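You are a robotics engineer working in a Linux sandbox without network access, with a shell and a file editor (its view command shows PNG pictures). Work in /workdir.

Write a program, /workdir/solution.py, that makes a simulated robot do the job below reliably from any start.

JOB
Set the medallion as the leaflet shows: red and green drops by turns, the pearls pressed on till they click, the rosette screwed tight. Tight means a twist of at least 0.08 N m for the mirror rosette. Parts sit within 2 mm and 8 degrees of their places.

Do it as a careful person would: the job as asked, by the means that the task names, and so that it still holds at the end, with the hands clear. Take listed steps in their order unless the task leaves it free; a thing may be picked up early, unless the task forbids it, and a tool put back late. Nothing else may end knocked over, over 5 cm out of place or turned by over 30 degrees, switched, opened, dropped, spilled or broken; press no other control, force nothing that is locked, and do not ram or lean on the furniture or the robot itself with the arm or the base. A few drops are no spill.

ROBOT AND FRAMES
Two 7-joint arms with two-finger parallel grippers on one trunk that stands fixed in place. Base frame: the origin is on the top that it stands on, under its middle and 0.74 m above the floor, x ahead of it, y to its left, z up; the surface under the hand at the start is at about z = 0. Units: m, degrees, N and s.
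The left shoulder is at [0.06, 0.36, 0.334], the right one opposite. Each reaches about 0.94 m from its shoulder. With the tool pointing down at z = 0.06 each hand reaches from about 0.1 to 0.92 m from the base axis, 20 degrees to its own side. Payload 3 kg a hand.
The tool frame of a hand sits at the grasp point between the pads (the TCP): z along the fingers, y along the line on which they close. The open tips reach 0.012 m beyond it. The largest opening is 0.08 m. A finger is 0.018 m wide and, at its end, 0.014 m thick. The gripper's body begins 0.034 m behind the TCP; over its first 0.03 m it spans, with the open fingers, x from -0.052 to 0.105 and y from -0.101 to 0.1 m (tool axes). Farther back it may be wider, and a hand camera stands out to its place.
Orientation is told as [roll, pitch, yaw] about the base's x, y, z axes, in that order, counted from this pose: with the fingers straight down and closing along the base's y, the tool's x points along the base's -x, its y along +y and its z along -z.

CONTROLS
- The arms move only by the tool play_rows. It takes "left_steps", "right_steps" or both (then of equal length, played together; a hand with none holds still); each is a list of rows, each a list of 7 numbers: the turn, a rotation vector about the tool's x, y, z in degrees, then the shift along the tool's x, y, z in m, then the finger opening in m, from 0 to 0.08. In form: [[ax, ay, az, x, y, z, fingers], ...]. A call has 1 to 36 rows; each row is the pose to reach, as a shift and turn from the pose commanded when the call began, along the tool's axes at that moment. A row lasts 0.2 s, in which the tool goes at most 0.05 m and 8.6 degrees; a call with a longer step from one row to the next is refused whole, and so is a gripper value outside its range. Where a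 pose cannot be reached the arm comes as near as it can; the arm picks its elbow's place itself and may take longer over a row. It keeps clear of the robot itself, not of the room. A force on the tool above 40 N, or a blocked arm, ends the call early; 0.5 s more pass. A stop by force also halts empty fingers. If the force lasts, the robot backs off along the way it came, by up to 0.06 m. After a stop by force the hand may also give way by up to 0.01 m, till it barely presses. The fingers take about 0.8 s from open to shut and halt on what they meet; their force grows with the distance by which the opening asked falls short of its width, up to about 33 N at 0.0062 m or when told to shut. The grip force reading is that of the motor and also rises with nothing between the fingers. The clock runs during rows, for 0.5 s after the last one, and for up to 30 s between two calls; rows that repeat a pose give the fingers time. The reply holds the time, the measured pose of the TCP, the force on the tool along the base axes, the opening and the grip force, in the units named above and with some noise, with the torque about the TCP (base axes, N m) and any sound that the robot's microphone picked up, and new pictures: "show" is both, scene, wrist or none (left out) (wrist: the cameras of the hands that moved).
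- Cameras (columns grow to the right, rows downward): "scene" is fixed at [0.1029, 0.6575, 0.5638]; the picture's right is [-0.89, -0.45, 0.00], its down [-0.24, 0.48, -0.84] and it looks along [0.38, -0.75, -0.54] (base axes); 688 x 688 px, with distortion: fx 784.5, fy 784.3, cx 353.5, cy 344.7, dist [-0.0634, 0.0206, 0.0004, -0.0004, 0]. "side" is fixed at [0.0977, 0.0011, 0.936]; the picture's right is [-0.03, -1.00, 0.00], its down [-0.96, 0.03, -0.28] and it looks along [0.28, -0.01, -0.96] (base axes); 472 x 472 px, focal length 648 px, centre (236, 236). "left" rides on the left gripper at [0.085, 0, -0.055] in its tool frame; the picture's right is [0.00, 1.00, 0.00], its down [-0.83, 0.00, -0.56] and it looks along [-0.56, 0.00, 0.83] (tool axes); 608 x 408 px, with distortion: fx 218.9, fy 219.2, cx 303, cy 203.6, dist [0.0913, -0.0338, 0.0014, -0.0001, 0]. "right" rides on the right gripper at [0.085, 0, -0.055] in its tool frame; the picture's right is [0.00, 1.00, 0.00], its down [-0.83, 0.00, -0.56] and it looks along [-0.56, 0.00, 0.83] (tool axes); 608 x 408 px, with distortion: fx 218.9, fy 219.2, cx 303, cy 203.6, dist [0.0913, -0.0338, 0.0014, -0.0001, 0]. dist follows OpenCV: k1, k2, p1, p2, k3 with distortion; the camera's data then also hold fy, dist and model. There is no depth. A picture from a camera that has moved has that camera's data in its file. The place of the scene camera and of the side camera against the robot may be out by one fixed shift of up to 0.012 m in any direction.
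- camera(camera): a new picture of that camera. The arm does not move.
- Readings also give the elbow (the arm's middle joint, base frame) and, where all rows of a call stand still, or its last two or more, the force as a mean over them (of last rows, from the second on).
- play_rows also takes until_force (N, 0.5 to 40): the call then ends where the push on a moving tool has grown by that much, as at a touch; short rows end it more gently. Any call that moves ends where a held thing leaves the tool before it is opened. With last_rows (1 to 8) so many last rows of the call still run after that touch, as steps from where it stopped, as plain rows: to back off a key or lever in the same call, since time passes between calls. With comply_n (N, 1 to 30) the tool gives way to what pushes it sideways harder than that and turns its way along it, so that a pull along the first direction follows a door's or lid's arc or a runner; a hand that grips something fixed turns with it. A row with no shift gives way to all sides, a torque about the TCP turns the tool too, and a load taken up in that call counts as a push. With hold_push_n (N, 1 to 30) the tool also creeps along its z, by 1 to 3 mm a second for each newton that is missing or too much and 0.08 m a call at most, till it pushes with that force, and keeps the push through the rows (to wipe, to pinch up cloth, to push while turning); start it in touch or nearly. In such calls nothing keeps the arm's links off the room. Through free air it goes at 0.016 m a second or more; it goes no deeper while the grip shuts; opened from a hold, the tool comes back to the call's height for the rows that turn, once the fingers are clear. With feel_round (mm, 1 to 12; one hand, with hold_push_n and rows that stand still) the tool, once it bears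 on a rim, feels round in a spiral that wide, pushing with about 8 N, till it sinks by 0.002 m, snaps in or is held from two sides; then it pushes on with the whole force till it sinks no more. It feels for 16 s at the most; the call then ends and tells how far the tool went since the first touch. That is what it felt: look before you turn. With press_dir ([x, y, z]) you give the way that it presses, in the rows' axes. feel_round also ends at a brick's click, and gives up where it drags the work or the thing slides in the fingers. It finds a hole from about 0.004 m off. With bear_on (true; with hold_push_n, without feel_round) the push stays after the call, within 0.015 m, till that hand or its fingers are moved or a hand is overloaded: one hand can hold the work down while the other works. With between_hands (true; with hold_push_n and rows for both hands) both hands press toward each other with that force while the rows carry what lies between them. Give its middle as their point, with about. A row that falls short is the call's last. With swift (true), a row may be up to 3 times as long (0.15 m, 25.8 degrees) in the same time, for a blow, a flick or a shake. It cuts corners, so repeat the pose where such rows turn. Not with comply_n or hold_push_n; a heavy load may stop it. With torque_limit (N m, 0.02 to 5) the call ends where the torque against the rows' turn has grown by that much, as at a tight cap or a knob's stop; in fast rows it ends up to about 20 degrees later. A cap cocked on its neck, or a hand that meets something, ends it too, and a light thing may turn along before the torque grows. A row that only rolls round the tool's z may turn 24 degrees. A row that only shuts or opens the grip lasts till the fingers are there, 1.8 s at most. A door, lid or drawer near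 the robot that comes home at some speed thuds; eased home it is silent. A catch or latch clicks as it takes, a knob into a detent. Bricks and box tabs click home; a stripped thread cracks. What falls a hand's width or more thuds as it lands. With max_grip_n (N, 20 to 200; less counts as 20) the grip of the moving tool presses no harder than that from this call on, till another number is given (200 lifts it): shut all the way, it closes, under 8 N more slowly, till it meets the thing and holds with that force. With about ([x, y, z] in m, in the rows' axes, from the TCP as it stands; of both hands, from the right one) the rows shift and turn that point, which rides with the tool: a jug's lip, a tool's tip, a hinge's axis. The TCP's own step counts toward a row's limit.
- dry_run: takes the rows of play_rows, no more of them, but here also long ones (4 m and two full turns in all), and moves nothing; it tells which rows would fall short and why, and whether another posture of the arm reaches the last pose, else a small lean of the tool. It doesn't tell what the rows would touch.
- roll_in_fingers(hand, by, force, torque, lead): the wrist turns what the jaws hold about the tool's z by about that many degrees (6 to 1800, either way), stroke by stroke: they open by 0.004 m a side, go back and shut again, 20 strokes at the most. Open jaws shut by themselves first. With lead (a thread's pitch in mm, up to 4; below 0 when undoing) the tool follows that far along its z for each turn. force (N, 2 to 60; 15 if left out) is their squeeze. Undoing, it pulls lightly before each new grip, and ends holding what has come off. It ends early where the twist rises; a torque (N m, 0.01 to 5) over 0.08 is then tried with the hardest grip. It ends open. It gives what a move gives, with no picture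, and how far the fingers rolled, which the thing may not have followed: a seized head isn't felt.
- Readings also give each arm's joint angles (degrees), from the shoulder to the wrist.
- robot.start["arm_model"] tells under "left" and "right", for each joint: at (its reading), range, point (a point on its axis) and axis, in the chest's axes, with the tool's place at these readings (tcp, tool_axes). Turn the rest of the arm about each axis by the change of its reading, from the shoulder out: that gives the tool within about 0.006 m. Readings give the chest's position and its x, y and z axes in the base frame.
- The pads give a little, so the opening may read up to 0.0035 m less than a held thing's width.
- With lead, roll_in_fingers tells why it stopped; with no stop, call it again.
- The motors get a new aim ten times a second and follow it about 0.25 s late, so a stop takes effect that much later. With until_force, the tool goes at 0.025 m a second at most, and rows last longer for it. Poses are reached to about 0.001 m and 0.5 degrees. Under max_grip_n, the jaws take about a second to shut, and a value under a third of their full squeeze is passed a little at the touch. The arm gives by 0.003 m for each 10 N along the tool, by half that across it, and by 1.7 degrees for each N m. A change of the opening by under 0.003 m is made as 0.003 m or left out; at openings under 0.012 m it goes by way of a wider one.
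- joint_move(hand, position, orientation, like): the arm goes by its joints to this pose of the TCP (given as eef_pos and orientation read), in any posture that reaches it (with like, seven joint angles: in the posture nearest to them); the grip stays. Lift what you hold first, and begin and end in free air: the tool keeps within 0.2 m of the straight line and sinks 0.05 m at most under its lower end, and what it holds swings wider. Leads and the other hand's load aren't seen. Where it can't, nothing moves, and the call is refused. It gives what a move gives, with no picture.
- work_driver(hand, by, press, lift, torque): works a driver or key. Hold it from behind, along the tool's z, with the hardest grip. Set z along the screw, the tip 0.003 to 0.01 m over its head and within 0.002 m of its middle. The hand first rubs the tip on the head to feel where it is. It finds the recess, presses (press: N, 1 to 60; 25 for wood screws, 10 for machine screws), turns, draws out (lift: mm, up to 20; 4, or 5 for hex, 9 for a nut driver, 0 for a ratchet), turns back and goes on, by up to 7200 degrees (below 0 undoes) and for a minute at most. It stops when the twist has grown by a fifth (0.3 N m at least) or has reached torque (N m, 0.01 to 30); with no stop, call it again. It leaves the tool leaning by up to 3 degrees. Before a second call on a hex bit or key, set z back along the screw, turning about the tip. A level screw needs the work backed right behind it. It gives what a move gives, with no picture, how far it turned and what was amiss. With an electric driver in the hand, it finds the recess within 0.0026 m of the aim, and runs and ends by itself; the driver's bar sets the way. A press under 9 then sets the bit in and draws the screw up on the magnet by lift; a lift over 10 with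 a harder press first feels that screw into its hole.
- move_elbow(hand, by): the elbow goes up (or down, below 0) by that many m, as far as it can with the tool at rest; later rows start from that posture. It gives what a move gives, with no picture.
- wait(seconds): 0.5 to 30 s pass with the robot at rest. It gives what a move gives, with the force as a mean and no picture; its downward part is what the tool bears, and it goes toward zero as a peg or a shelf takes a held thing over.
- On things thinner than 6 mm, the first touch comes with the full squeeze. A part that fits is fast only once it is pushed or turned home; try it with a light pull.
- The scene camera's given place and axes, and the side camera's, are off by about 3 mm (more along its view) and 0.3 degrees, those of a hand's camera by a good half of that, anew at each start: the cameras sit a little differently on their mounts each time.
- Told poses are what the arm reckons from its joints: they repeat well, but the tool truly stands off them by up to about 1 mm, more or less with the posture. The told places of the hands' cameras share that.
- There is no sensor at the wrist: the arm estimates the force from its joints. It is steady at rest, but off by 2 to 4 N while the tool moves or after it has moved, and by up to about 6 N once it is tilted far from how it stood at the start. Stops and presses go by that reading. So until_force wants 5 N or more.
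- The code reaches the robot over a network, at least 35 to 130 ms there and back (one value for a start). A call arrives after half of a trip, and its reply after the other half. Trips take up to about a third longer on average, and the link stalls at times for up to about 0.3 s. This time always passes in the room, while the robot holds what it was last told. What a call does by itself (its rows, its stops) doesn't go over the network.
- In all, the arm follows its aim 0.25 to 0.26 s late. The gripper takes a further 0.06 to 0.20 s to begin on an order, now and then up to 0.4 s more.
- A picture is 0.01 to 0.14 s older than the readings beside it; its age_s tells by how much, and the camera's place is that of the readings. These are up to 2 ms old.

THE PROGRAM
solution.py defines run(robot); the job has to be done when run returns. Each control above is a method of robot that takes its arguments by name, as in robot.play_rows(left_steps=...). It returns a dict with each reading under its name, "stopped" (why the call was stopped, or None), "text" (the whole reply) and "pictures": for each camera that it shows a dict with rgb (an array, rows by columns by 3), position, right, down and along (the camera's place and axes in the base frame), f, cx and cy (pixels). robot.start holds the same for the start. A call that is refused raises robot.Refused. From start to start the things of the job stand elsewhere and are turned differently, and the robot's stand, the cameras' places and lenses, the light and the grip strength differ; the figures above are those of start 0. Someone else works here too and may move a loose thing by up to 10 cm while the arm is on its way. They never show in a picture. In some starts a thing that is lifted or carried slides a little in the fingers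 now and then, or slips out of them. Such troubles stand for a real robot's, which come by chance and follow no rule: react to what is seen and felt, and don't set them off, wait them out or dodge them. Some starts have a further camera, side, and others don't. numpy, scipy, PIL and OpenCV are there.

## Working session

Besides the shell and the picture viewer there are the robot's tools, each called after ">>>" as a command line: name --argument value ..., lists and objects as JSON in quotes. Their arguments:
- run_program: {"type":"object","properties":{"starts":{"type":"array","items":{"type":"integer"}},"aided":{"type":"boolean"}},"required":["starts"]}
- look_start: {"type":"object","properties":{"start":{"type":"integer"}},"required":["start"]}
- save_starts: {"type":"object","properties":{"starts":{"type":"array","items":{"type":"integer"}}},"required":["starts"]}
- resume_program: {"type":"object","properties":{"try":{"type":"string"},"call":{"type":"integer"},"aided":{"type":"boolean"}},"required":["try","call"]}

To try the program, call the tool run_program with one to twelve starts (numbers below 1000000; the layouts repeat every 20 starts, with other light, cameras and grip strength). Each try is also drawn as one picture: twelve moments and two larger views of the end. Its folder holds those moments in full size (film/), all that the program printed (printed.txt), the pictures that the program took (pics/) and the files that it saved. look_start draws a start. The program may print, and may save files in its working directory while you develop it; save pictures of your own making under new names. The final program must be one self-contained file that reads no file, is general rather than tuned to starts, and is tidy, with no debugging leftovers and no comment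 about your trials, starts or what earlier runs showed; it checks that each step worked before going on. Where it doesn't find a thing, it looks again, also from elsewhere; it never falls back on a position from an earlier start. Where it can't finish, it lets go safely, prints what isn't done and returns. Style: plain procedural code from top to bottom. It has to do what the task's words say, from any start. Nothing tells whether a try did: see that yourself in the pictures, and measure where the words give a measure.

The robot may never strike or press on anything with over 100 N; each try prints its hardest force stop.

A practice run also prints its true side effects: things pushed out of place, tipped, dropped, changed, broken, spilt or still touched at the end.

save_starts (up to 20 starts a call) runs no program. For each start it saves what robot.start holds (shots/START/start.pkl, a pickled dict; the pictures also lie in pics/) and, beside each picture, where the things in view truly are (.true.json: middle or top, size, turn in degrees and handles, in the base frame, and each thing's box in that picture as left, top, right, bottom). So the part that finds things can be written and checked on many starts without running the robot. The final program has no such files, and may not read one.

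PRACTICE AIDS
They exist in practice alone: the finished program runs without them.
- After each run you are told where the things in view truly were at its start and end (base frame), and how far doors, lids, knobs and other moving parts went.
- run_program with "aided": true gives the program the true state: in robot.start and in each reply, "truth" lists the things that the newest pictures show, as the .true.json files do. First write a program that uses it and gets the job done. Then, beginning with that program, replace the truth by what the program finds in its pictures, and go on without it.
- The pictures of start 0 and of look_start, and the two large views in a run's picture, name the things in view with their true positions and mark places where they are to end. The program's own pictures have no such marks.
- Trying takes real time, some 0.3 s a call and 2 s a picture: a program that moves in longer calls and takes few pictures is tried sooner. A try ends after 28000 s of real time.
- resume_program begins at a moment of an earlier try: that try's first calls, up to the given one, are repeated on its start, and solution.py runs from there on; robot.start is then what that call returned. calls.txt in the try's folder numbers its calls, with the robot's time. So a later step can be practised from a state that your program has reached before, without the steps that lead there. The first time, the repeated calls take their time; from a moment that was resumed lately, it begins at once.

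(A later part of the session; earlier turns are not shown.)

```bash
cd /workdir; wc -l src/* dev/*; cat src/1_base.py src/2_shapes.py
```

```text
   80 src/1_base.py
  114 src/2_shapes.py
   62 src/3_room.py
   91 src/4_motion.py
  143 src/5_sight.py
   71 src/6_parts.py
   69 dev/c1.py
   26 dev/c2.py
   12 dev/cal.pkl
   31 dev/env.py
   26 dev/hook.py
   21 dev/kin.py
   65 dev/lib0.py
    7 dev/lst.py
   48 dev/sheet.py
   25 dev/sheet2.py
   29 dev/t1.py
   12 dev/t2.py
   19 dev/t3.py
   34 dev/t4.py
   34 dev/x1.py
   27 dev/x2.py
   54 dev/x3.py
   78 dev/x4.py
 1178 total
"""Set the medallion: three red drops, three green drops, six pearls, then the rosette.

Units are metres, degrees and newtons; places are in the base frame unless said otherwise.
A pose is a place p and a matrix R whose columns are the axes.
"""
from types import SimpleNamespace

import cv2
import numpy as np
from scipy.spatial import ConvexHull
from scipy.spatial.transform import Rotation

MM = 0.001
UP = np.array([0.0, 0.0, 1.0])
FINGERS_DOWN = np.diag([-1.0, 1.0, -1.0])
SIDE = {"left": 1, "right": -1}
SHOULDER = {"left": np.array([0.06, 0.36]), "right": np.array([0.06, -0.36])}
LENS = np.array([0.085, 0.0, -0.055])

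# What is known of the robot and the room; run() fills it.
S = SimpleNamespace()


# ---------------------------------------------------------------- geometry

def unit(v):
    v = np.asarray(v, float)
    return v / np.maximum(np.linalg.norm(v, axis=-1, keepdims=True), 1e-12)


def heading(degrees):
    a = np.radians(degrees)
    return np.stack([np.cos(a), np.sin(a), 0 * a], -1)


def bearing(v):
    return np.degrees(np.arctan2(v[..., 1], v[..., 0]))


def wrap(degrees):
    return (degrees + 180) % 360 - 180


def angle_between(a, b):
    return np.degrees(np.arccos(np.clip(np.sum(unit(a) * unit(b), -1), -1, 1)))


def turn(rotation_vector):
    return Rotation.from_rotvec(np.radians(rotation_vector)).as_matrix()


def turn_between(R, Q):
    """The rotation vector, along R's axes, that takes R to Q."""
    return Rotation.from_matrix(R.T @ Q).as_rotvec(degrees=True)


def swing(a, b):
    """The shortest rotation vector that takes direction a to direction b."""
    return unit(np.cross(a, b)) * angle_between(a, b)[..., None]


def tool_axes(yaw, pitch=0.0, roll=0.0):
    """Fingers down, turned by yaw; a pitch below zero lowers the camera's side."""
    angles = np.stack(np.broadcast_arrays(roll, pitch, yaw), -1)
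    return Rotation.from_euler("xyz", angles, degrees=True).as_matrix() @ FINGERS_DOWN


def lean_and_yaw(R):
    lean = swing(-UP, R[:, 2])
    return lean, bearing((turn(-lean) @ R @ FINGERS_DOWN)[:, 0])


def lattice(*axes):
    return np.stack(np.meshgrid(*axes, indexing="ij"), -1).reshape(-1, len(axes)).astype(float)


def box_skin(low, high, step):
    """Points on the faces of a box."""
    points = lattice(*[np.linspace(a, b, int(np.ceil((b - a) / step)) + 1) for a, b in zip(low, high)])
    return points[(np.isclose(points, low) | np.isclose(points, high)).any(1)]


# ---------------------------------------------------------------- the things of the job (sizes in mm)

def circle(radius, count=24):
    return radius * heading(np.arange(count) * 360 / count)[:, :2]


def drop_outline(grow=0.0):
    """A drop from above, anticlockwise, with its round end toward +x."""
    arc = (8.45 + grow) * heading(np.linspace(-105, 105, 11))[:, :2] + [5.5, 0]
    return np.vstack([arc, [[-14 - grow, 1.6 + 0.7 * grow], [-14 - grow, -1.6 - 0.7 * grow]]])


def stack(*layers):
    return np.vstack([np.column_stack([outline, np.full(len(outline), z)]) for outline, z in layers]) * MM


def along_line(a, b, step):
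    count = int(np.linalg.norm(b - a) / step) + 1
    return a + (b - a) * ((np.arange(count) + 0.5) / count)[:, None]


def hidden_by(planes, points, directions):
    """Whether the rays from the points pass through the convex piece that the planes bound."""
    slope = directions @ planes[:, :3].T
    depth = points @ planes[:, :3].T + planes[:, 3] + 0.1 * MM
    reach = -depth / np.where(abs(slope) < 1e-9, 1e-9, slope)
    enter = np.where(slope < 0, reach, 0).max(-1)
    return np.where(slope >= 0, reach, 1).min(-1) > np.maximum(enter, 0)


def make_shape(pieces, holds):
    """A part made of convex pieces, each a colour and its corners, with the lines (middle, direction) to grip it on."""
    rng = np.random.default_rng(0)
    shape = SimpleNamespace(colours=[colour for colour, _ in pieces], planes=[])
    skin, ridges = [], []
    for index, (_, corners) in enumerate(pieces):
        hull = ConvexHull(corners)
        triangles, normals = corners[hull.simplices], hull.equations[:, :3]
        shape.planes.append(np.unique(hull.equations.round(6), axis=0))
        areas = np.linalg.norm(np.cross(*(triangles[:, 1:] - triangles[:, :1]).swapaxes(0, 1)), axis=1) / 2
        faces = rng.choice(len(areas), int(areas.sum() / (0.25 * MM) ** 2), p=areas / areas.sum())
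        points = np.einsum("ij,ijk->ik", rng.dirichlet([1, 1, 1], len(faces)), triangles[faces])
        skin.append(np.column_stack([points, normals[faces], np.full(len(faces), index)]))
        for face, corner in np.ndindex(len(areas), 3):
            other = hull.neighbors[face, corner]
            if other > face and normals[face] @ normals[other] < 0.9995:
                a, b = np.delete(triangles[face], corner, 0)
                ridges += [[*point, *unit(b - a), *normals[face], *normals[other]] for point in along_line(a, b, 0.8 * MM)]
    skin = np.vstack(skin)
    outside = skin[:, :3] + 0.3 * MM * skin[:, 3:6]
    skin = skin[np.all([(outside @ planes[:, :3].T + planes[:, 3]).max(1) > 0 for planes in shape.planes], 0)]
    shape.skin, shape.ridges = skin[:, :3], np.array(ridges)
    shape.hull = np.vstack([corners for _, corners in pieces])
    shape.bottom = -shape.hull[:, 2].min()

    gap, picks = np.full(len(skin), np.inf), [0]
    while len(picks) < 400:
        gap = np.minimum(gap, np.linalg.norm(shape.skin - shape.skin[picks[-1]], axis=1))
        picks.append(gap.argmax())
    shape.spots, shape.normals, shape.piece = skin[picks, :3], skin[picks, 3:6], skin[picks, 6].astype(int)
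    shape.spot_area = len(skin) * 0.25 ** 2 / len(picks)
    shape.in_sight = np.array([~np.any([hidden_by(planes, shape.spots, way) for planes in shape.planes], 0)
                               for way in DIRECTIONS])
    shape.hold_middles = np.array([middle for middle, _ in holds]) * MM
    shape.hold_lines = unit([direction for _, direction in holds])
    return shape


def drop_shape(colour):
    girdle = drop_outline(-0.4)
    cup = stack((drop_outline(-0.9), -6.5), (drop_outline(), -5.5), (drop_outline(), 0.5))
    gem = stack((girdle, 0.5), (girdle, 3.0), (girdle * 0.55 + [1.0, 0], 6.5))
    holds = [((5.5, 0, -1), heading(90 + a)) for a in (-12, 0, 12)] + [((0, 0, -1), (1, 0, 0)), ((2, 0, 0), UP)]
    return make_shape([("gold", cup), (colour, gem)], holds)


def pearl_shape():
    ball = stack(*[(circle(np.sqrt(64 - z * z), 18), z) for z in (-6, -4, -2, 0, 2, 4, 5.7, 7, 7.9)])
    return make_shape([("white", ball)], [((0, 0, 0), way) for way in DIRECTIONS if abs(way[2]) < 0.7] + [((0, 0, 0), UP)])


def rosette_shape():
    pieces = [("gold", stack((circle(9), -12), (circle(9), 0))), ("gold", stack((circle(18.3), 0), (circle(18.3), 10))),
              ("white", stack((circle(15.8), 10), (circle(15), 11.7)))]
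    return make_shape(pieces, [((0, 0, 5), heading(a)) for a in range(0, 180, 5)] + [((0, 0, 0), UP)])


def frame_relief():
    """The frame's upper side; the origin is on the middle of the gold plate and +x points at a pin."""
    spots = lattice(*[np.arange(-73, 73, 0.6)] * 2)
    spots = spots[np.hypot(*spots.T) < 73]
    radius = np.hypot(*spots.T)
    heights = np.interp(radius, [62, 66, 73], [0, -3, -9])
    near_pin = heading(wrap(6 * bearing(spots)) / 6)[:, :2] * radius[:, None]
    near_seat = heading(wrap(6 * (bearing(spots) - 30)) / 6)[:, :2] * radius[:, None] - [SEAT_RADIUS / MM, 0]
    outer, inner = [ConvexHull(drop_outline(grow)).equations for grow in (2.1, 0.6)]
    inside = [(near_seat @ sides[:, :2].T + sides[:, 2]).max(1) < 0 for sides in (outer, inner)]
    heights[inside[0] & ~inside[1]] = 4
    heights[(np.hypot(near_pin[:, 0] - PIN_RADIUS / MM, near_pin[:, 1]) < 1.2) | (radius < 2.2)] = 8
    return np.column_stack([spots, heights]) * MM


def spread_directions(count):
    z = 1 - (2 * np.arange(count) + 1) / count
    return heading(137.508 * np.arange(count)) * np.sqrt(1 - z * z)[:, None] + UP * z[:, None]


BOARD_TOP, PLATE_TOP = 0.010, 0.034
SEAT_RADIUS, PIN_RADIUS = 0.029, 0.053
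DIRECTIONS = spread_directions(200)
SHAPES = {"red": drop_shape("red"), "green": drop_shape("green"), "pearl": pearl_shape(), "rosette": rosette_shape()}
FRAME_RELIEF = frame_relief()
```

```bash
cd /workdir; cat src/3_room.py src/4_motion.py
```

```text
# ---------------------------------------------------------------- the room as a map of heights

MAP_CORNER = np.array([0.0, -0.6])
MAP_SHAPE = (800, 1200)


def hand_points(opening):
    """Points on the hand's skin, in the tool frame."""
    finger = np.vstack([box_skin((-9, 0, -6), (9, 14.5, 12), 3), box_skin((-10, 0, -16), (10, 20, -11), 5),
                        box_skin((-11, 0, -34), (11, 26, -20), 7)]) * MM + [0, opening / 2, 0]
    body = np.vstack([box_skin((-21, -103, -45), (21, 103, -34), 8), box_skin((-32, -104, -100), (32, 104, -42), 16),
                      box_skin((-53, -17, -88), (-28, 17, -44), 12), box_skin((30, -17, -90), (106, 17, -42), 12),
                      box_skin((-55, -55, -280), (55, 55, -110), 55)]) * MM
    return np.vstack([finger, finger * [1, -1, 1], body])


def map_cells(points):
    cells = np.rint((points[..., :2] - MAP_CORNER) / MM).astype(int)
    return np.clip(cells[..., 0], 0, MAP_SHAPE[0] - 1), np.clip(cells[..., 1], 0, MAP_SHAPE[1] - 1)


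def raise_outline(heights, outline, top):
    cells = np.rint((outline[:, 1::-1] - MAP_CORNER[::-1]) / MM * 16).astype(np.int32)
    layer = cv2.fillPoly(np.zeros(MAP_SHAPE, np.float32), [cells], float(top), shift=4)
    np.maximum(heights, layer, out=heights)


def ground_map():
    """Heights of all but the loose parts."""
    heights = S.fixtures.copy()
    raise_points(heights, S.frame.p + FRAME_RELIEF @ S.frame.R.T)
    return heights


def raise_points(heights, points):
    np.maximum.at(heights, map_cells(points), points[:, 2])


def room_map(without=None):
    heights = ground_map()
    for part in S.parts:
        if part is not without and part is not S.held:
            raise_points(heights, part.p + SHAPES[part.kind].skin @ part.R.T)
    return heights


def widened(heights, margin):
    """The map with every thing grown sideways by margin."""
    size = 2 * int(round(margin / MM)) + 1
    return cv2.dilate(heights, cv2.getStructuringElement(cv2.MORPH_ELLIPSE, (size, size)))


def headroom(heights, points):
    """How far each set of points could sink before it meets the map."""
    return (points[..., 2] - heights[map_cells(points)]).min(-1)


def placed(points, p, R):
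    """Points of a body at one pose, or at each of many."""
    return points @ np.swapaxes(R, -1, -2) + np.asarray(p)[..., None, :]


# ---------------------------------------------------------------- moving the arms

def measured(hand):
    roll, pitch, yaw = S.reply[hand + "_orientation"]
    return np.array(S.reply[hand + "_eef_pos"]), tool_axes(yaw, pitch, roll)


def rows_for(hand, poses, opening):
    p0, R0 = S.aim[hand]
    return [[*map(float, turn_between(R0, R)), *map(float, R0.T @ (p - p0)), float(opening)] for p, R in poses]


def play(hand, poses, opening=None, **options):
    """Play the poses as rows. True if the hand got to the last one."""
    S.opening[hand] = S.opening[hand] if opening is None else opening
    for first in range(0, len(poses), 36):
        batch = poses[first:first + 36]
        S.reply = S.robot.play_rows(**{hand + "_steps": rows_for(hand, batch, S.opening[hand])}, **options)
        p, R = measured(hand)
        short = np.linalg.norm(p - batch[-1][0]) > 4 * MM or np.linalg.norm(turn_between(R, batch[-1][1])) > 2
        if S.reply["stopped"] or "short" in S.reply["text"] or short:
            S.aim[hand] = p, R
            return False
        S.aim[hand] = batch[-1]
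    return True


def line(start, end, step=0.04):
    """Rows along the straight way between two poses."""
    (p, R), (q, Q) = start, end
    rotation = turn_between(R, Q)
    count = int(max(np.linalg.norm(q - p) / step, np.linalg.norm(rotation) / 8)) + 1
    return [(p + (q - p) * t, R @ turn(rotation * t)) for t in np.arange(1, count + 1) / count]


def move(hand, p, R=None, step=0.04, **options):
    return play(hand, line(S.aim[hand], (p, S.aim[hand][1] if R is None else R), step), **options)


def set_fingers(hand, opening, **options):
    play(hand, [S.aim[hand]], opening, **options)
    return S.reply[hand + "_width"]


def wrist_twist(hand, p, yaw):
    """How far the last joint stands from the middle of its range, roughly."""
    return wrap(SIDE[hand] * (yaw - bearing(p[..., :2] - SHOULDER[hand])) + 70)


def carried_points(hand, opening):
    points = hand_points(max(opening, S.reply[hand + "_width"]))
    if S.held is not None and S.held.hand == hand:
        points = np.vstack([points, placed(SHAPES[S.held.kind].hull, *S.held.in_hand)])
    return points


def route(hand, start, end, points, heights):
    """Rows from pose to pose: up, over whatever stands between, and straight down."""
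    (p, R), (q, Q) = start, end
    (lean0, yaw0), (lean1, yaw1) = lean_and_yaw(R), lean_and_yaw(Q)
    sweep = wrap(bearing(q[:2] - SHOULDER[hand]) - bearing(p[:2] - SHOULDER[hand]))
    spin = sweep + SIDE[hand] * (wrist_twist(hand, q, yaw1) - wrist_twist(hand, p, yaw0))
    count = int(max(np.linalg.norm(q - p) / 0.01, (abs(spin) + np.linalg.norm(lean1 - lean0)) / 2)) // 4 * 4 + 4
    t = np.linspace(0, 1, count + 1)[:, None]
    places = p + (q - p) * t
    axes = turn(lean0 + (lean1 - lean0) * t) @ turn(UP * (yaw0 + spin * t)) @ FINGERS_DOWN
    lowest = places[:, 2] - headroom(heights, placed(points, places, axes)) + 8 * MM
    way = [start]
    for k in range(0, count + 1, 4):
        way.append((np.append(places[k, :2], max(places[k, 2], lowest[max(k - 4, 0):k + 5].max())), axes[k]))
    way.append(end)
    moves = [(a, b) for a, b in zip(way, way[1:]) if np.linalg.norm(a[0] - b[0]) + np.abs(a[1] - b[1]).max() > 1e-6]
    return [row for a, b in moves for row in line(a, b, 0.045)] or [end]


def in_reach(hand, poses):
    """Ask the robot whether it could play these poses from where it stands."""
    picks = np.unique(np.linspace(len(poses) - 1, 0, min(len(poses), 36)).round().astype(int))
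    try:
        reply = S.robot.dry_run(**{hand + "_steps": rows_for(hand, [poses[k] for k in picks], S.opening[hand])})
    except S.robot.Refused:
        return False
    return "short" not in reply["text"]


def travel(hand, p, R, opening=None, **options):
    opening = S.opening[hand] if opening is None else opening
    heights = widened(room_map(), 6 * MM)
    return play(hand, route(hand, S.aim[hand], (p, R), carried_points(hand, opening), heights), opening, **options)
```

```bash
cd /workdir; cat src/5_sight.py src/6_parts.py
```

```text
# ---------------------------------------------------------------- pictures

def make_view(hand):
    """The newest picture of a hand's camera, with maps of how surely (-1 to 1) each pixel has each colour."""
    picture = S.reply["pictures"][hand]
    view = SimpleNamespace(hand=hand, lens=picture, tool=measured(hand), opening=S.reply[hand + "_width"])
    view.rgb = cv2.GaussianBlur(picture["rgb"].astype(np.float32), (0, 0), 0.7)
    red, green, blue = np.log(view.rgb + 6).transpose(2, 0, 1)
    u, v = red - green, blue - green
    lead = {"gold": np.minimum(-v - 0.85 * u - 0.31, u + 0.12), "red": u + 0.6 * v - 0.33,
            "green": np.minimum(-u - 0.06, -u - 0.35 * v - 0.15), "felt": np.minimum(v - 0.05, u + 0.4),
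            "white": np.minimum(0.22 - np.hypot(u - 0.06, v + 0.1), 0.03)}
    view.colour = {name: np.clip(lead[name] / 0.1, -1, 1) for name in lead}
    view.yellow = view.rgb[..., :2].min(2) - view.rgb[..., 2]
    place_camera(view)
    return view


def place_camera(view):
    R, mount = view.tool[1], S.mount[view.hand]
    view.place = np.asarray(view.lens["position"]) + R @ mount[:3]
    view.axes = turn(R @ np.degrees(mount[3:])) @ np.stack([view.lens[k] for k in ("right", "down", "along")], 1)


def pixels(view, points):
    x, y, z = np.moveaxis(((points - view.place) @ view.axes).astype(np.float32), -1, 0)
    z = np.maximum(z, 0.01)
    x, y = x / z, y / z
    k1, k2, p1, p2 = map(float, view.lens["dist"][:4])
    r2 = np.minimum(x * x + y * y, 3.0)
    stretch = 1 + r2 * (k1 + k2 * r2)
    column = float(view.lens["f"]) * (x * stretch + 2 * p1 * x * y + p2 * (r2 + 2 * x * x)) + float(view.lens["cx"])
    row = float(view.lens["fy"]) * (y * stretch + p1 * (r2 + 2 * y * y) + 2 * p2 * x * y) + float(view.lens["cy"])
    return np.stack([column, row], -1)


def sample(image, where):
    """The image's values at these pixels; zero outside it."""
    flat = where.reshape(-1, 2).astype(np.float32)
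    padded = np.vstack([flat, np.zeros((512 - len(flat) % 512, 2), np.float32)]).reshape(-1, 512, 2)
    values = cv2.remap(image, padded, None, cv2.INTER_LINEAR).reshape(-1, *image.shape[2:])
    return values[:len(flat)].reshape(where.shape[:-1] + image.shape[2:])


def open_pixels(view):
    """1 where the camera sees past the hand and what it holds."""
    mask = np.zeros(view.rgb.shape[:2], np.float32)
    mask[4:385, 4:-4] = 1
    for side in (1, -1):
        for low, high in (((-10, 0, -8), (10, 15.5, 13)), ((-11, 2, -34), (12, 27, -8))):
            corners = (lattice(*zip(low, high)) * MM + [0, view.opening / 2, 0]) * [1, side, 1]
            outline = cv2.convexHull(pixels(view, placed(corners, *view.tool)))
            cv2.fillConvexPoly(mask, np.rint(outline).astype(np.int32), 0)
    return mask


def in_sight(view, points, heights, start=3 * MM):
    """Which of the points no finger and nothing on the map hides."""
    steps = start + np.arange(20) ** 1.5 * MM
    rays = points[..., None, :] + unit(view.place - points)[..., None, :] * steps[:, None]
    return (headroom(heights, rays) > -0.5 * MM) & (sample(open_pixels(view), pixels(view, points)) > 0.99)


# ---------------------------------------------------------------- fitting outlines to edges

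EDGE_STEPS = np.arange(-7, 7.1, 0.5)


def edge_profiles(view, image, points, tangents, signed=False):
    """Look across an outline for edges.

    Gives, for each point, by how many pixels it crosses the outline as it moves by a metre along x, y and z,
    and how much of an edge lies at each step across.
    """
    here = pixels(view, points)
    across = unit(pixels(view, points + tangents * MM) - here)[:, ::-1] * [-1, 1]
    rates = np.stack([np.sum((pixels(view, points + step) - here) * across, 1) for step in np.eye(3) * MM], 1) / MM
    spots = here[:, None] + across[:, None] * EDGE_STEPS[:, None]
    before, after = [sample(image, spots + across[:, None] * side) for side in (-0.7, 0.7)]
    rise = np.maximum(after - before, 0) if signed else np.linalg.norm(after - before, axis=-1)
    strength = rise / np.hypot(rise.max(1, keepdims=True), 0.06 * sample(view.rgb, here).mean(1, keepdims=True) + 1)
    peaks = (strength >= np.roll(strength, 1, 1)) & (strength >= np.roll(strength, -1, 1))
    crest = cv2.dilate(peaks.astype(np.float32), np.ones((1, 3))) if len(points) else peaks
    return rates, strength ** 2 * crest


def settle_on_edges(slopes, profiles, freedom, window=3.0, expected=0.0):
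    """The change of the unknowns that brings the outline onto the edges, and how well it then fits (0 to 1).

    freedom is how far each unknown may well be from the change that is expected.
    """
    change, stiffness = np.zeros(slopes.shape[1]), 1 / np.asarray(freedom) ** 2
    for width in np.geomspace(window, 0.8, 14):
        weights = profiles * np.exp(-0.5 * ((EDGE_STEPS - (slopes @ change)[:, None]) / width) ** 2)
        mass = weights.sum(1)
        trust = slopes.T * (mass / (mass + 0.3))
        change = np.linalg.solve(trust @ slopes + np.diag(stiffness),
                                 trust @ (weights @ EDGE_STEPS / (mass + 1e-9)) + stiffness * expected)
    return change, np.sum(mass / (mass + 0.3)) / max(len(mass), 1)


def body_slopes(rates, points, middle):
    return np.hstack([rates, np.cross(points - middle, rates)])


def nudge(body, change):
    body.p, body.R = body.p + change[:3], turn(np.degrees(change[3:6])) @ body.R


def part_outline(view, kind, p, R):
    """Points and tangents of the outlines that a part's pieces show to the camera."""
    if kind == "pearl":
        way = unit(view.place - p)
        sideways = turn(swing(UP, way)) @ heading(np.arange(0, 360, 6.0)).T
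        dip = 8 * MM / np.linalg.norm(view.place - p)
        return p + 8 * MM * (sideways.T * np.sqrt(1 - dip ** 2) + way * dip), np.cross(way, sideways.T)
    shape = SHAPES[kind]
    points, tangents, normal, other = np.hsplit(shape.ridges, 4)
    ways = unit((view.place - p) @ R - points)
    keep = np.flatnonzero(np.sum(normal * ways, 1) * np.sum(other * ways, 1) < 0)
    keep = keep[~np.any([hidden_by(planes, points[keep], ways[keep]) for planes in shape.planes], 0)]
    return placed(points[keep], p, R), tangents[keep] @ R.T


# ---------------------------------------------------------------- the frame

def frame_edges(view, heights):
    """The rims of the teal discs and of the dark seats that the camera sees, with the gold on their right."""
    points, tangents = [], []
    for k in range(12):
        R = S.frame.R @ turn(UP * 30 * k)
        outline = stack((drop_outline(0.7), 1.3) if k % 2 else (circle(5.5), 1.0))
        outline = placed(outline + [SEAT_RADIUS if k % 2 else PIN_RADIUS, 0, 0], S.frame.p, R)
        for a, b in zip(outline, np.roll(outline, -1, 0)):
            wall_hides_floor = k % 2 and np.cross(b - a, view.place - a)[2] < 0
            side = along_line(a, b, 1.5 * MM) + UP * 1.3 * MM * wall_hides_floor
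            points += list(side)
            tangents += [unit(b - a)] * len(side)
    points, tangents = np.array(points), np.array(tangents)
    keep = in_sight(view, points, heights)
    return points[keep], tangents[keep]


# ---------------------------------------------------------------- how a part lies

def colour_score(views, kind, places, axes, count=400):
    """For each pose: the area (mm2) of the part that has the right colour in the pictures, less the area that hasn't."""
    shape = SHAPES[kind]
    points, total = placed(shape.spots[:count], places, axes), 0
    for view in views:
        way = np.einsum("ni,nij->nj", unit(view.place - places), axes)
        weight = np.maximum(way @ shape.normals[:count].T, 0) * shape.in_sight[(way @ DIRECTIONS.T).argmax(1), :count]
        where = pixels(view, points)
        for index, colour in enumerate(shape.colours):
            mine = shape.piece[:count] == index
            total = total + np.sum(weight[:, mine] * sample(view.colour[colour], where[:, mine]), 1)
    return total * shape.spot_area * 400 / count / len(views)


def search_by_colour(views, kind, near):
    """A few well-fitting poses of a drop or the rosette about a place, the best first."""
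    axes = Rotation.random(2400, rng=S.rng).as_matrix()
    axes[:400] = turn(UP * S.rng.uniform(0, 360, (400, 1)))
    places = near + S.rng.normal(0, 2.5 * MM, (len(axes), 3))
    scores = colour_score(views, kind, places, axes, 100)
    for keep, count, step in [(60, 100, 1), (50, 100, 1), (40, 100, 0.8), (30, 100, 0.6), (20, 200, 0.5), (16, 200, 0.4),
                              (12, 200, 0.3), (8, 400, 0.25), (6, 400, 0.2), (4, 400, 0.15), (4, 400, 0.1)]:
        best = np.argsort(-scores)[:keep]
        jolts = S.rng.normal(0, step, (keep, 24, 6)) * (np.arange(24) > 0)[:, None]
        places = (places[best, None] + jolts[..., :3] * 2 * MM).reshape(-1, 3)
        axes = turn(jolts[..., 3:].reshape(-1, 3) * 16) @ np.repeat(axes[best], 24, 0)
        scores = colour_score(views, kind, places, axes, count)
        best = scores.reshape(keep, 24).argmax(1) + 24 * np.arange(keep)
        places, axes, scores = places[best], axes[best], scores[best]
    return [SimpleNamespace(kind=kind, p=places[k], R=axes[k], area=scores[k]) for k in np.argsort(-scores)]


def fit_outline(views, part, heights, freedom):
    """Move the part till its outline lies on the edges in the pictures. Gives how well it fits."""
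    for window in (2.5, 1.5, 1.2):
        slopes, profiles = [], []
        for view in views:
            points, tangents = part_outline(view, part.kind, part.p, part.R)
            keep = in_sight(view, points, heights)
            rates, profile = edge_profiles(view, view.rgb, points[keep], tangents[keep])
            slopes.append(body_slopes(rates, points[keep], part.p))
            profiles.append(profile)
        change, quality = settle_on_edges(np.vstack(slopes), np.vstack(profiles), freedom, window)
        nudge(part, change)
    return quality


def ring_score(view, places, count=32):
    """How much the picture shows the round rim of a pearl at each of the places (at most 1)."""
    if not hasattr(view, "grain"):
        across, down = [cv2.Sobel(view.rgb, -1, *order) / 8 for order in ((1, 0), (0, 1))]
        xx, xy, yy = (across * across).mean(2), (across * down).mean(2), (down * down).mean(2)
        floor = (0.008 * cv2.GaussianBlur(view.rgb.mean(2), (0, 0), 3) + 0.3) ** 2
        view.grain = np.dstack([xx - yy, 2 * xy]) / (xx + yy + floor)[..., None] * open_pixels(view)[..., None]
    way = unit(view.place - places)
    first = unit(np.cross(way, view.axes[:, 0]))
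    angles = heading(np.arange(count) * 360 / count)
    rim = pixels(view, places[:, None] + 8 * MM * (angles[:, :1] * first[:, None] + angles[:, 1:2] * np.cross(way, first)[:, None]))
    tx, ty = np.moveaxis(unit(np.roll(rim, 1, 1) - np.roll(rim, -1, 1)), -1, 0)
    grain = sample(view.grain, rim)
    return np.mean(grain[..., 0] * (ty * ty - tx * tx) - grain[..., 1] * 2 * tx * ty, 1)


def search_pearl(views, near):
    places = near + lattice(np.arange(-9, 9.1, 0.75), np.arange(-9, 9.1, 0.75), np.arange(-3, 3.1, 1)) * MM
    scores = np.mean([ring_score(view, places) for view in views], 0)
    return SimpleNamespace(kind="pearl", p=places[scores.argmax()], R=np.eye(3), ring=scores.max())
```

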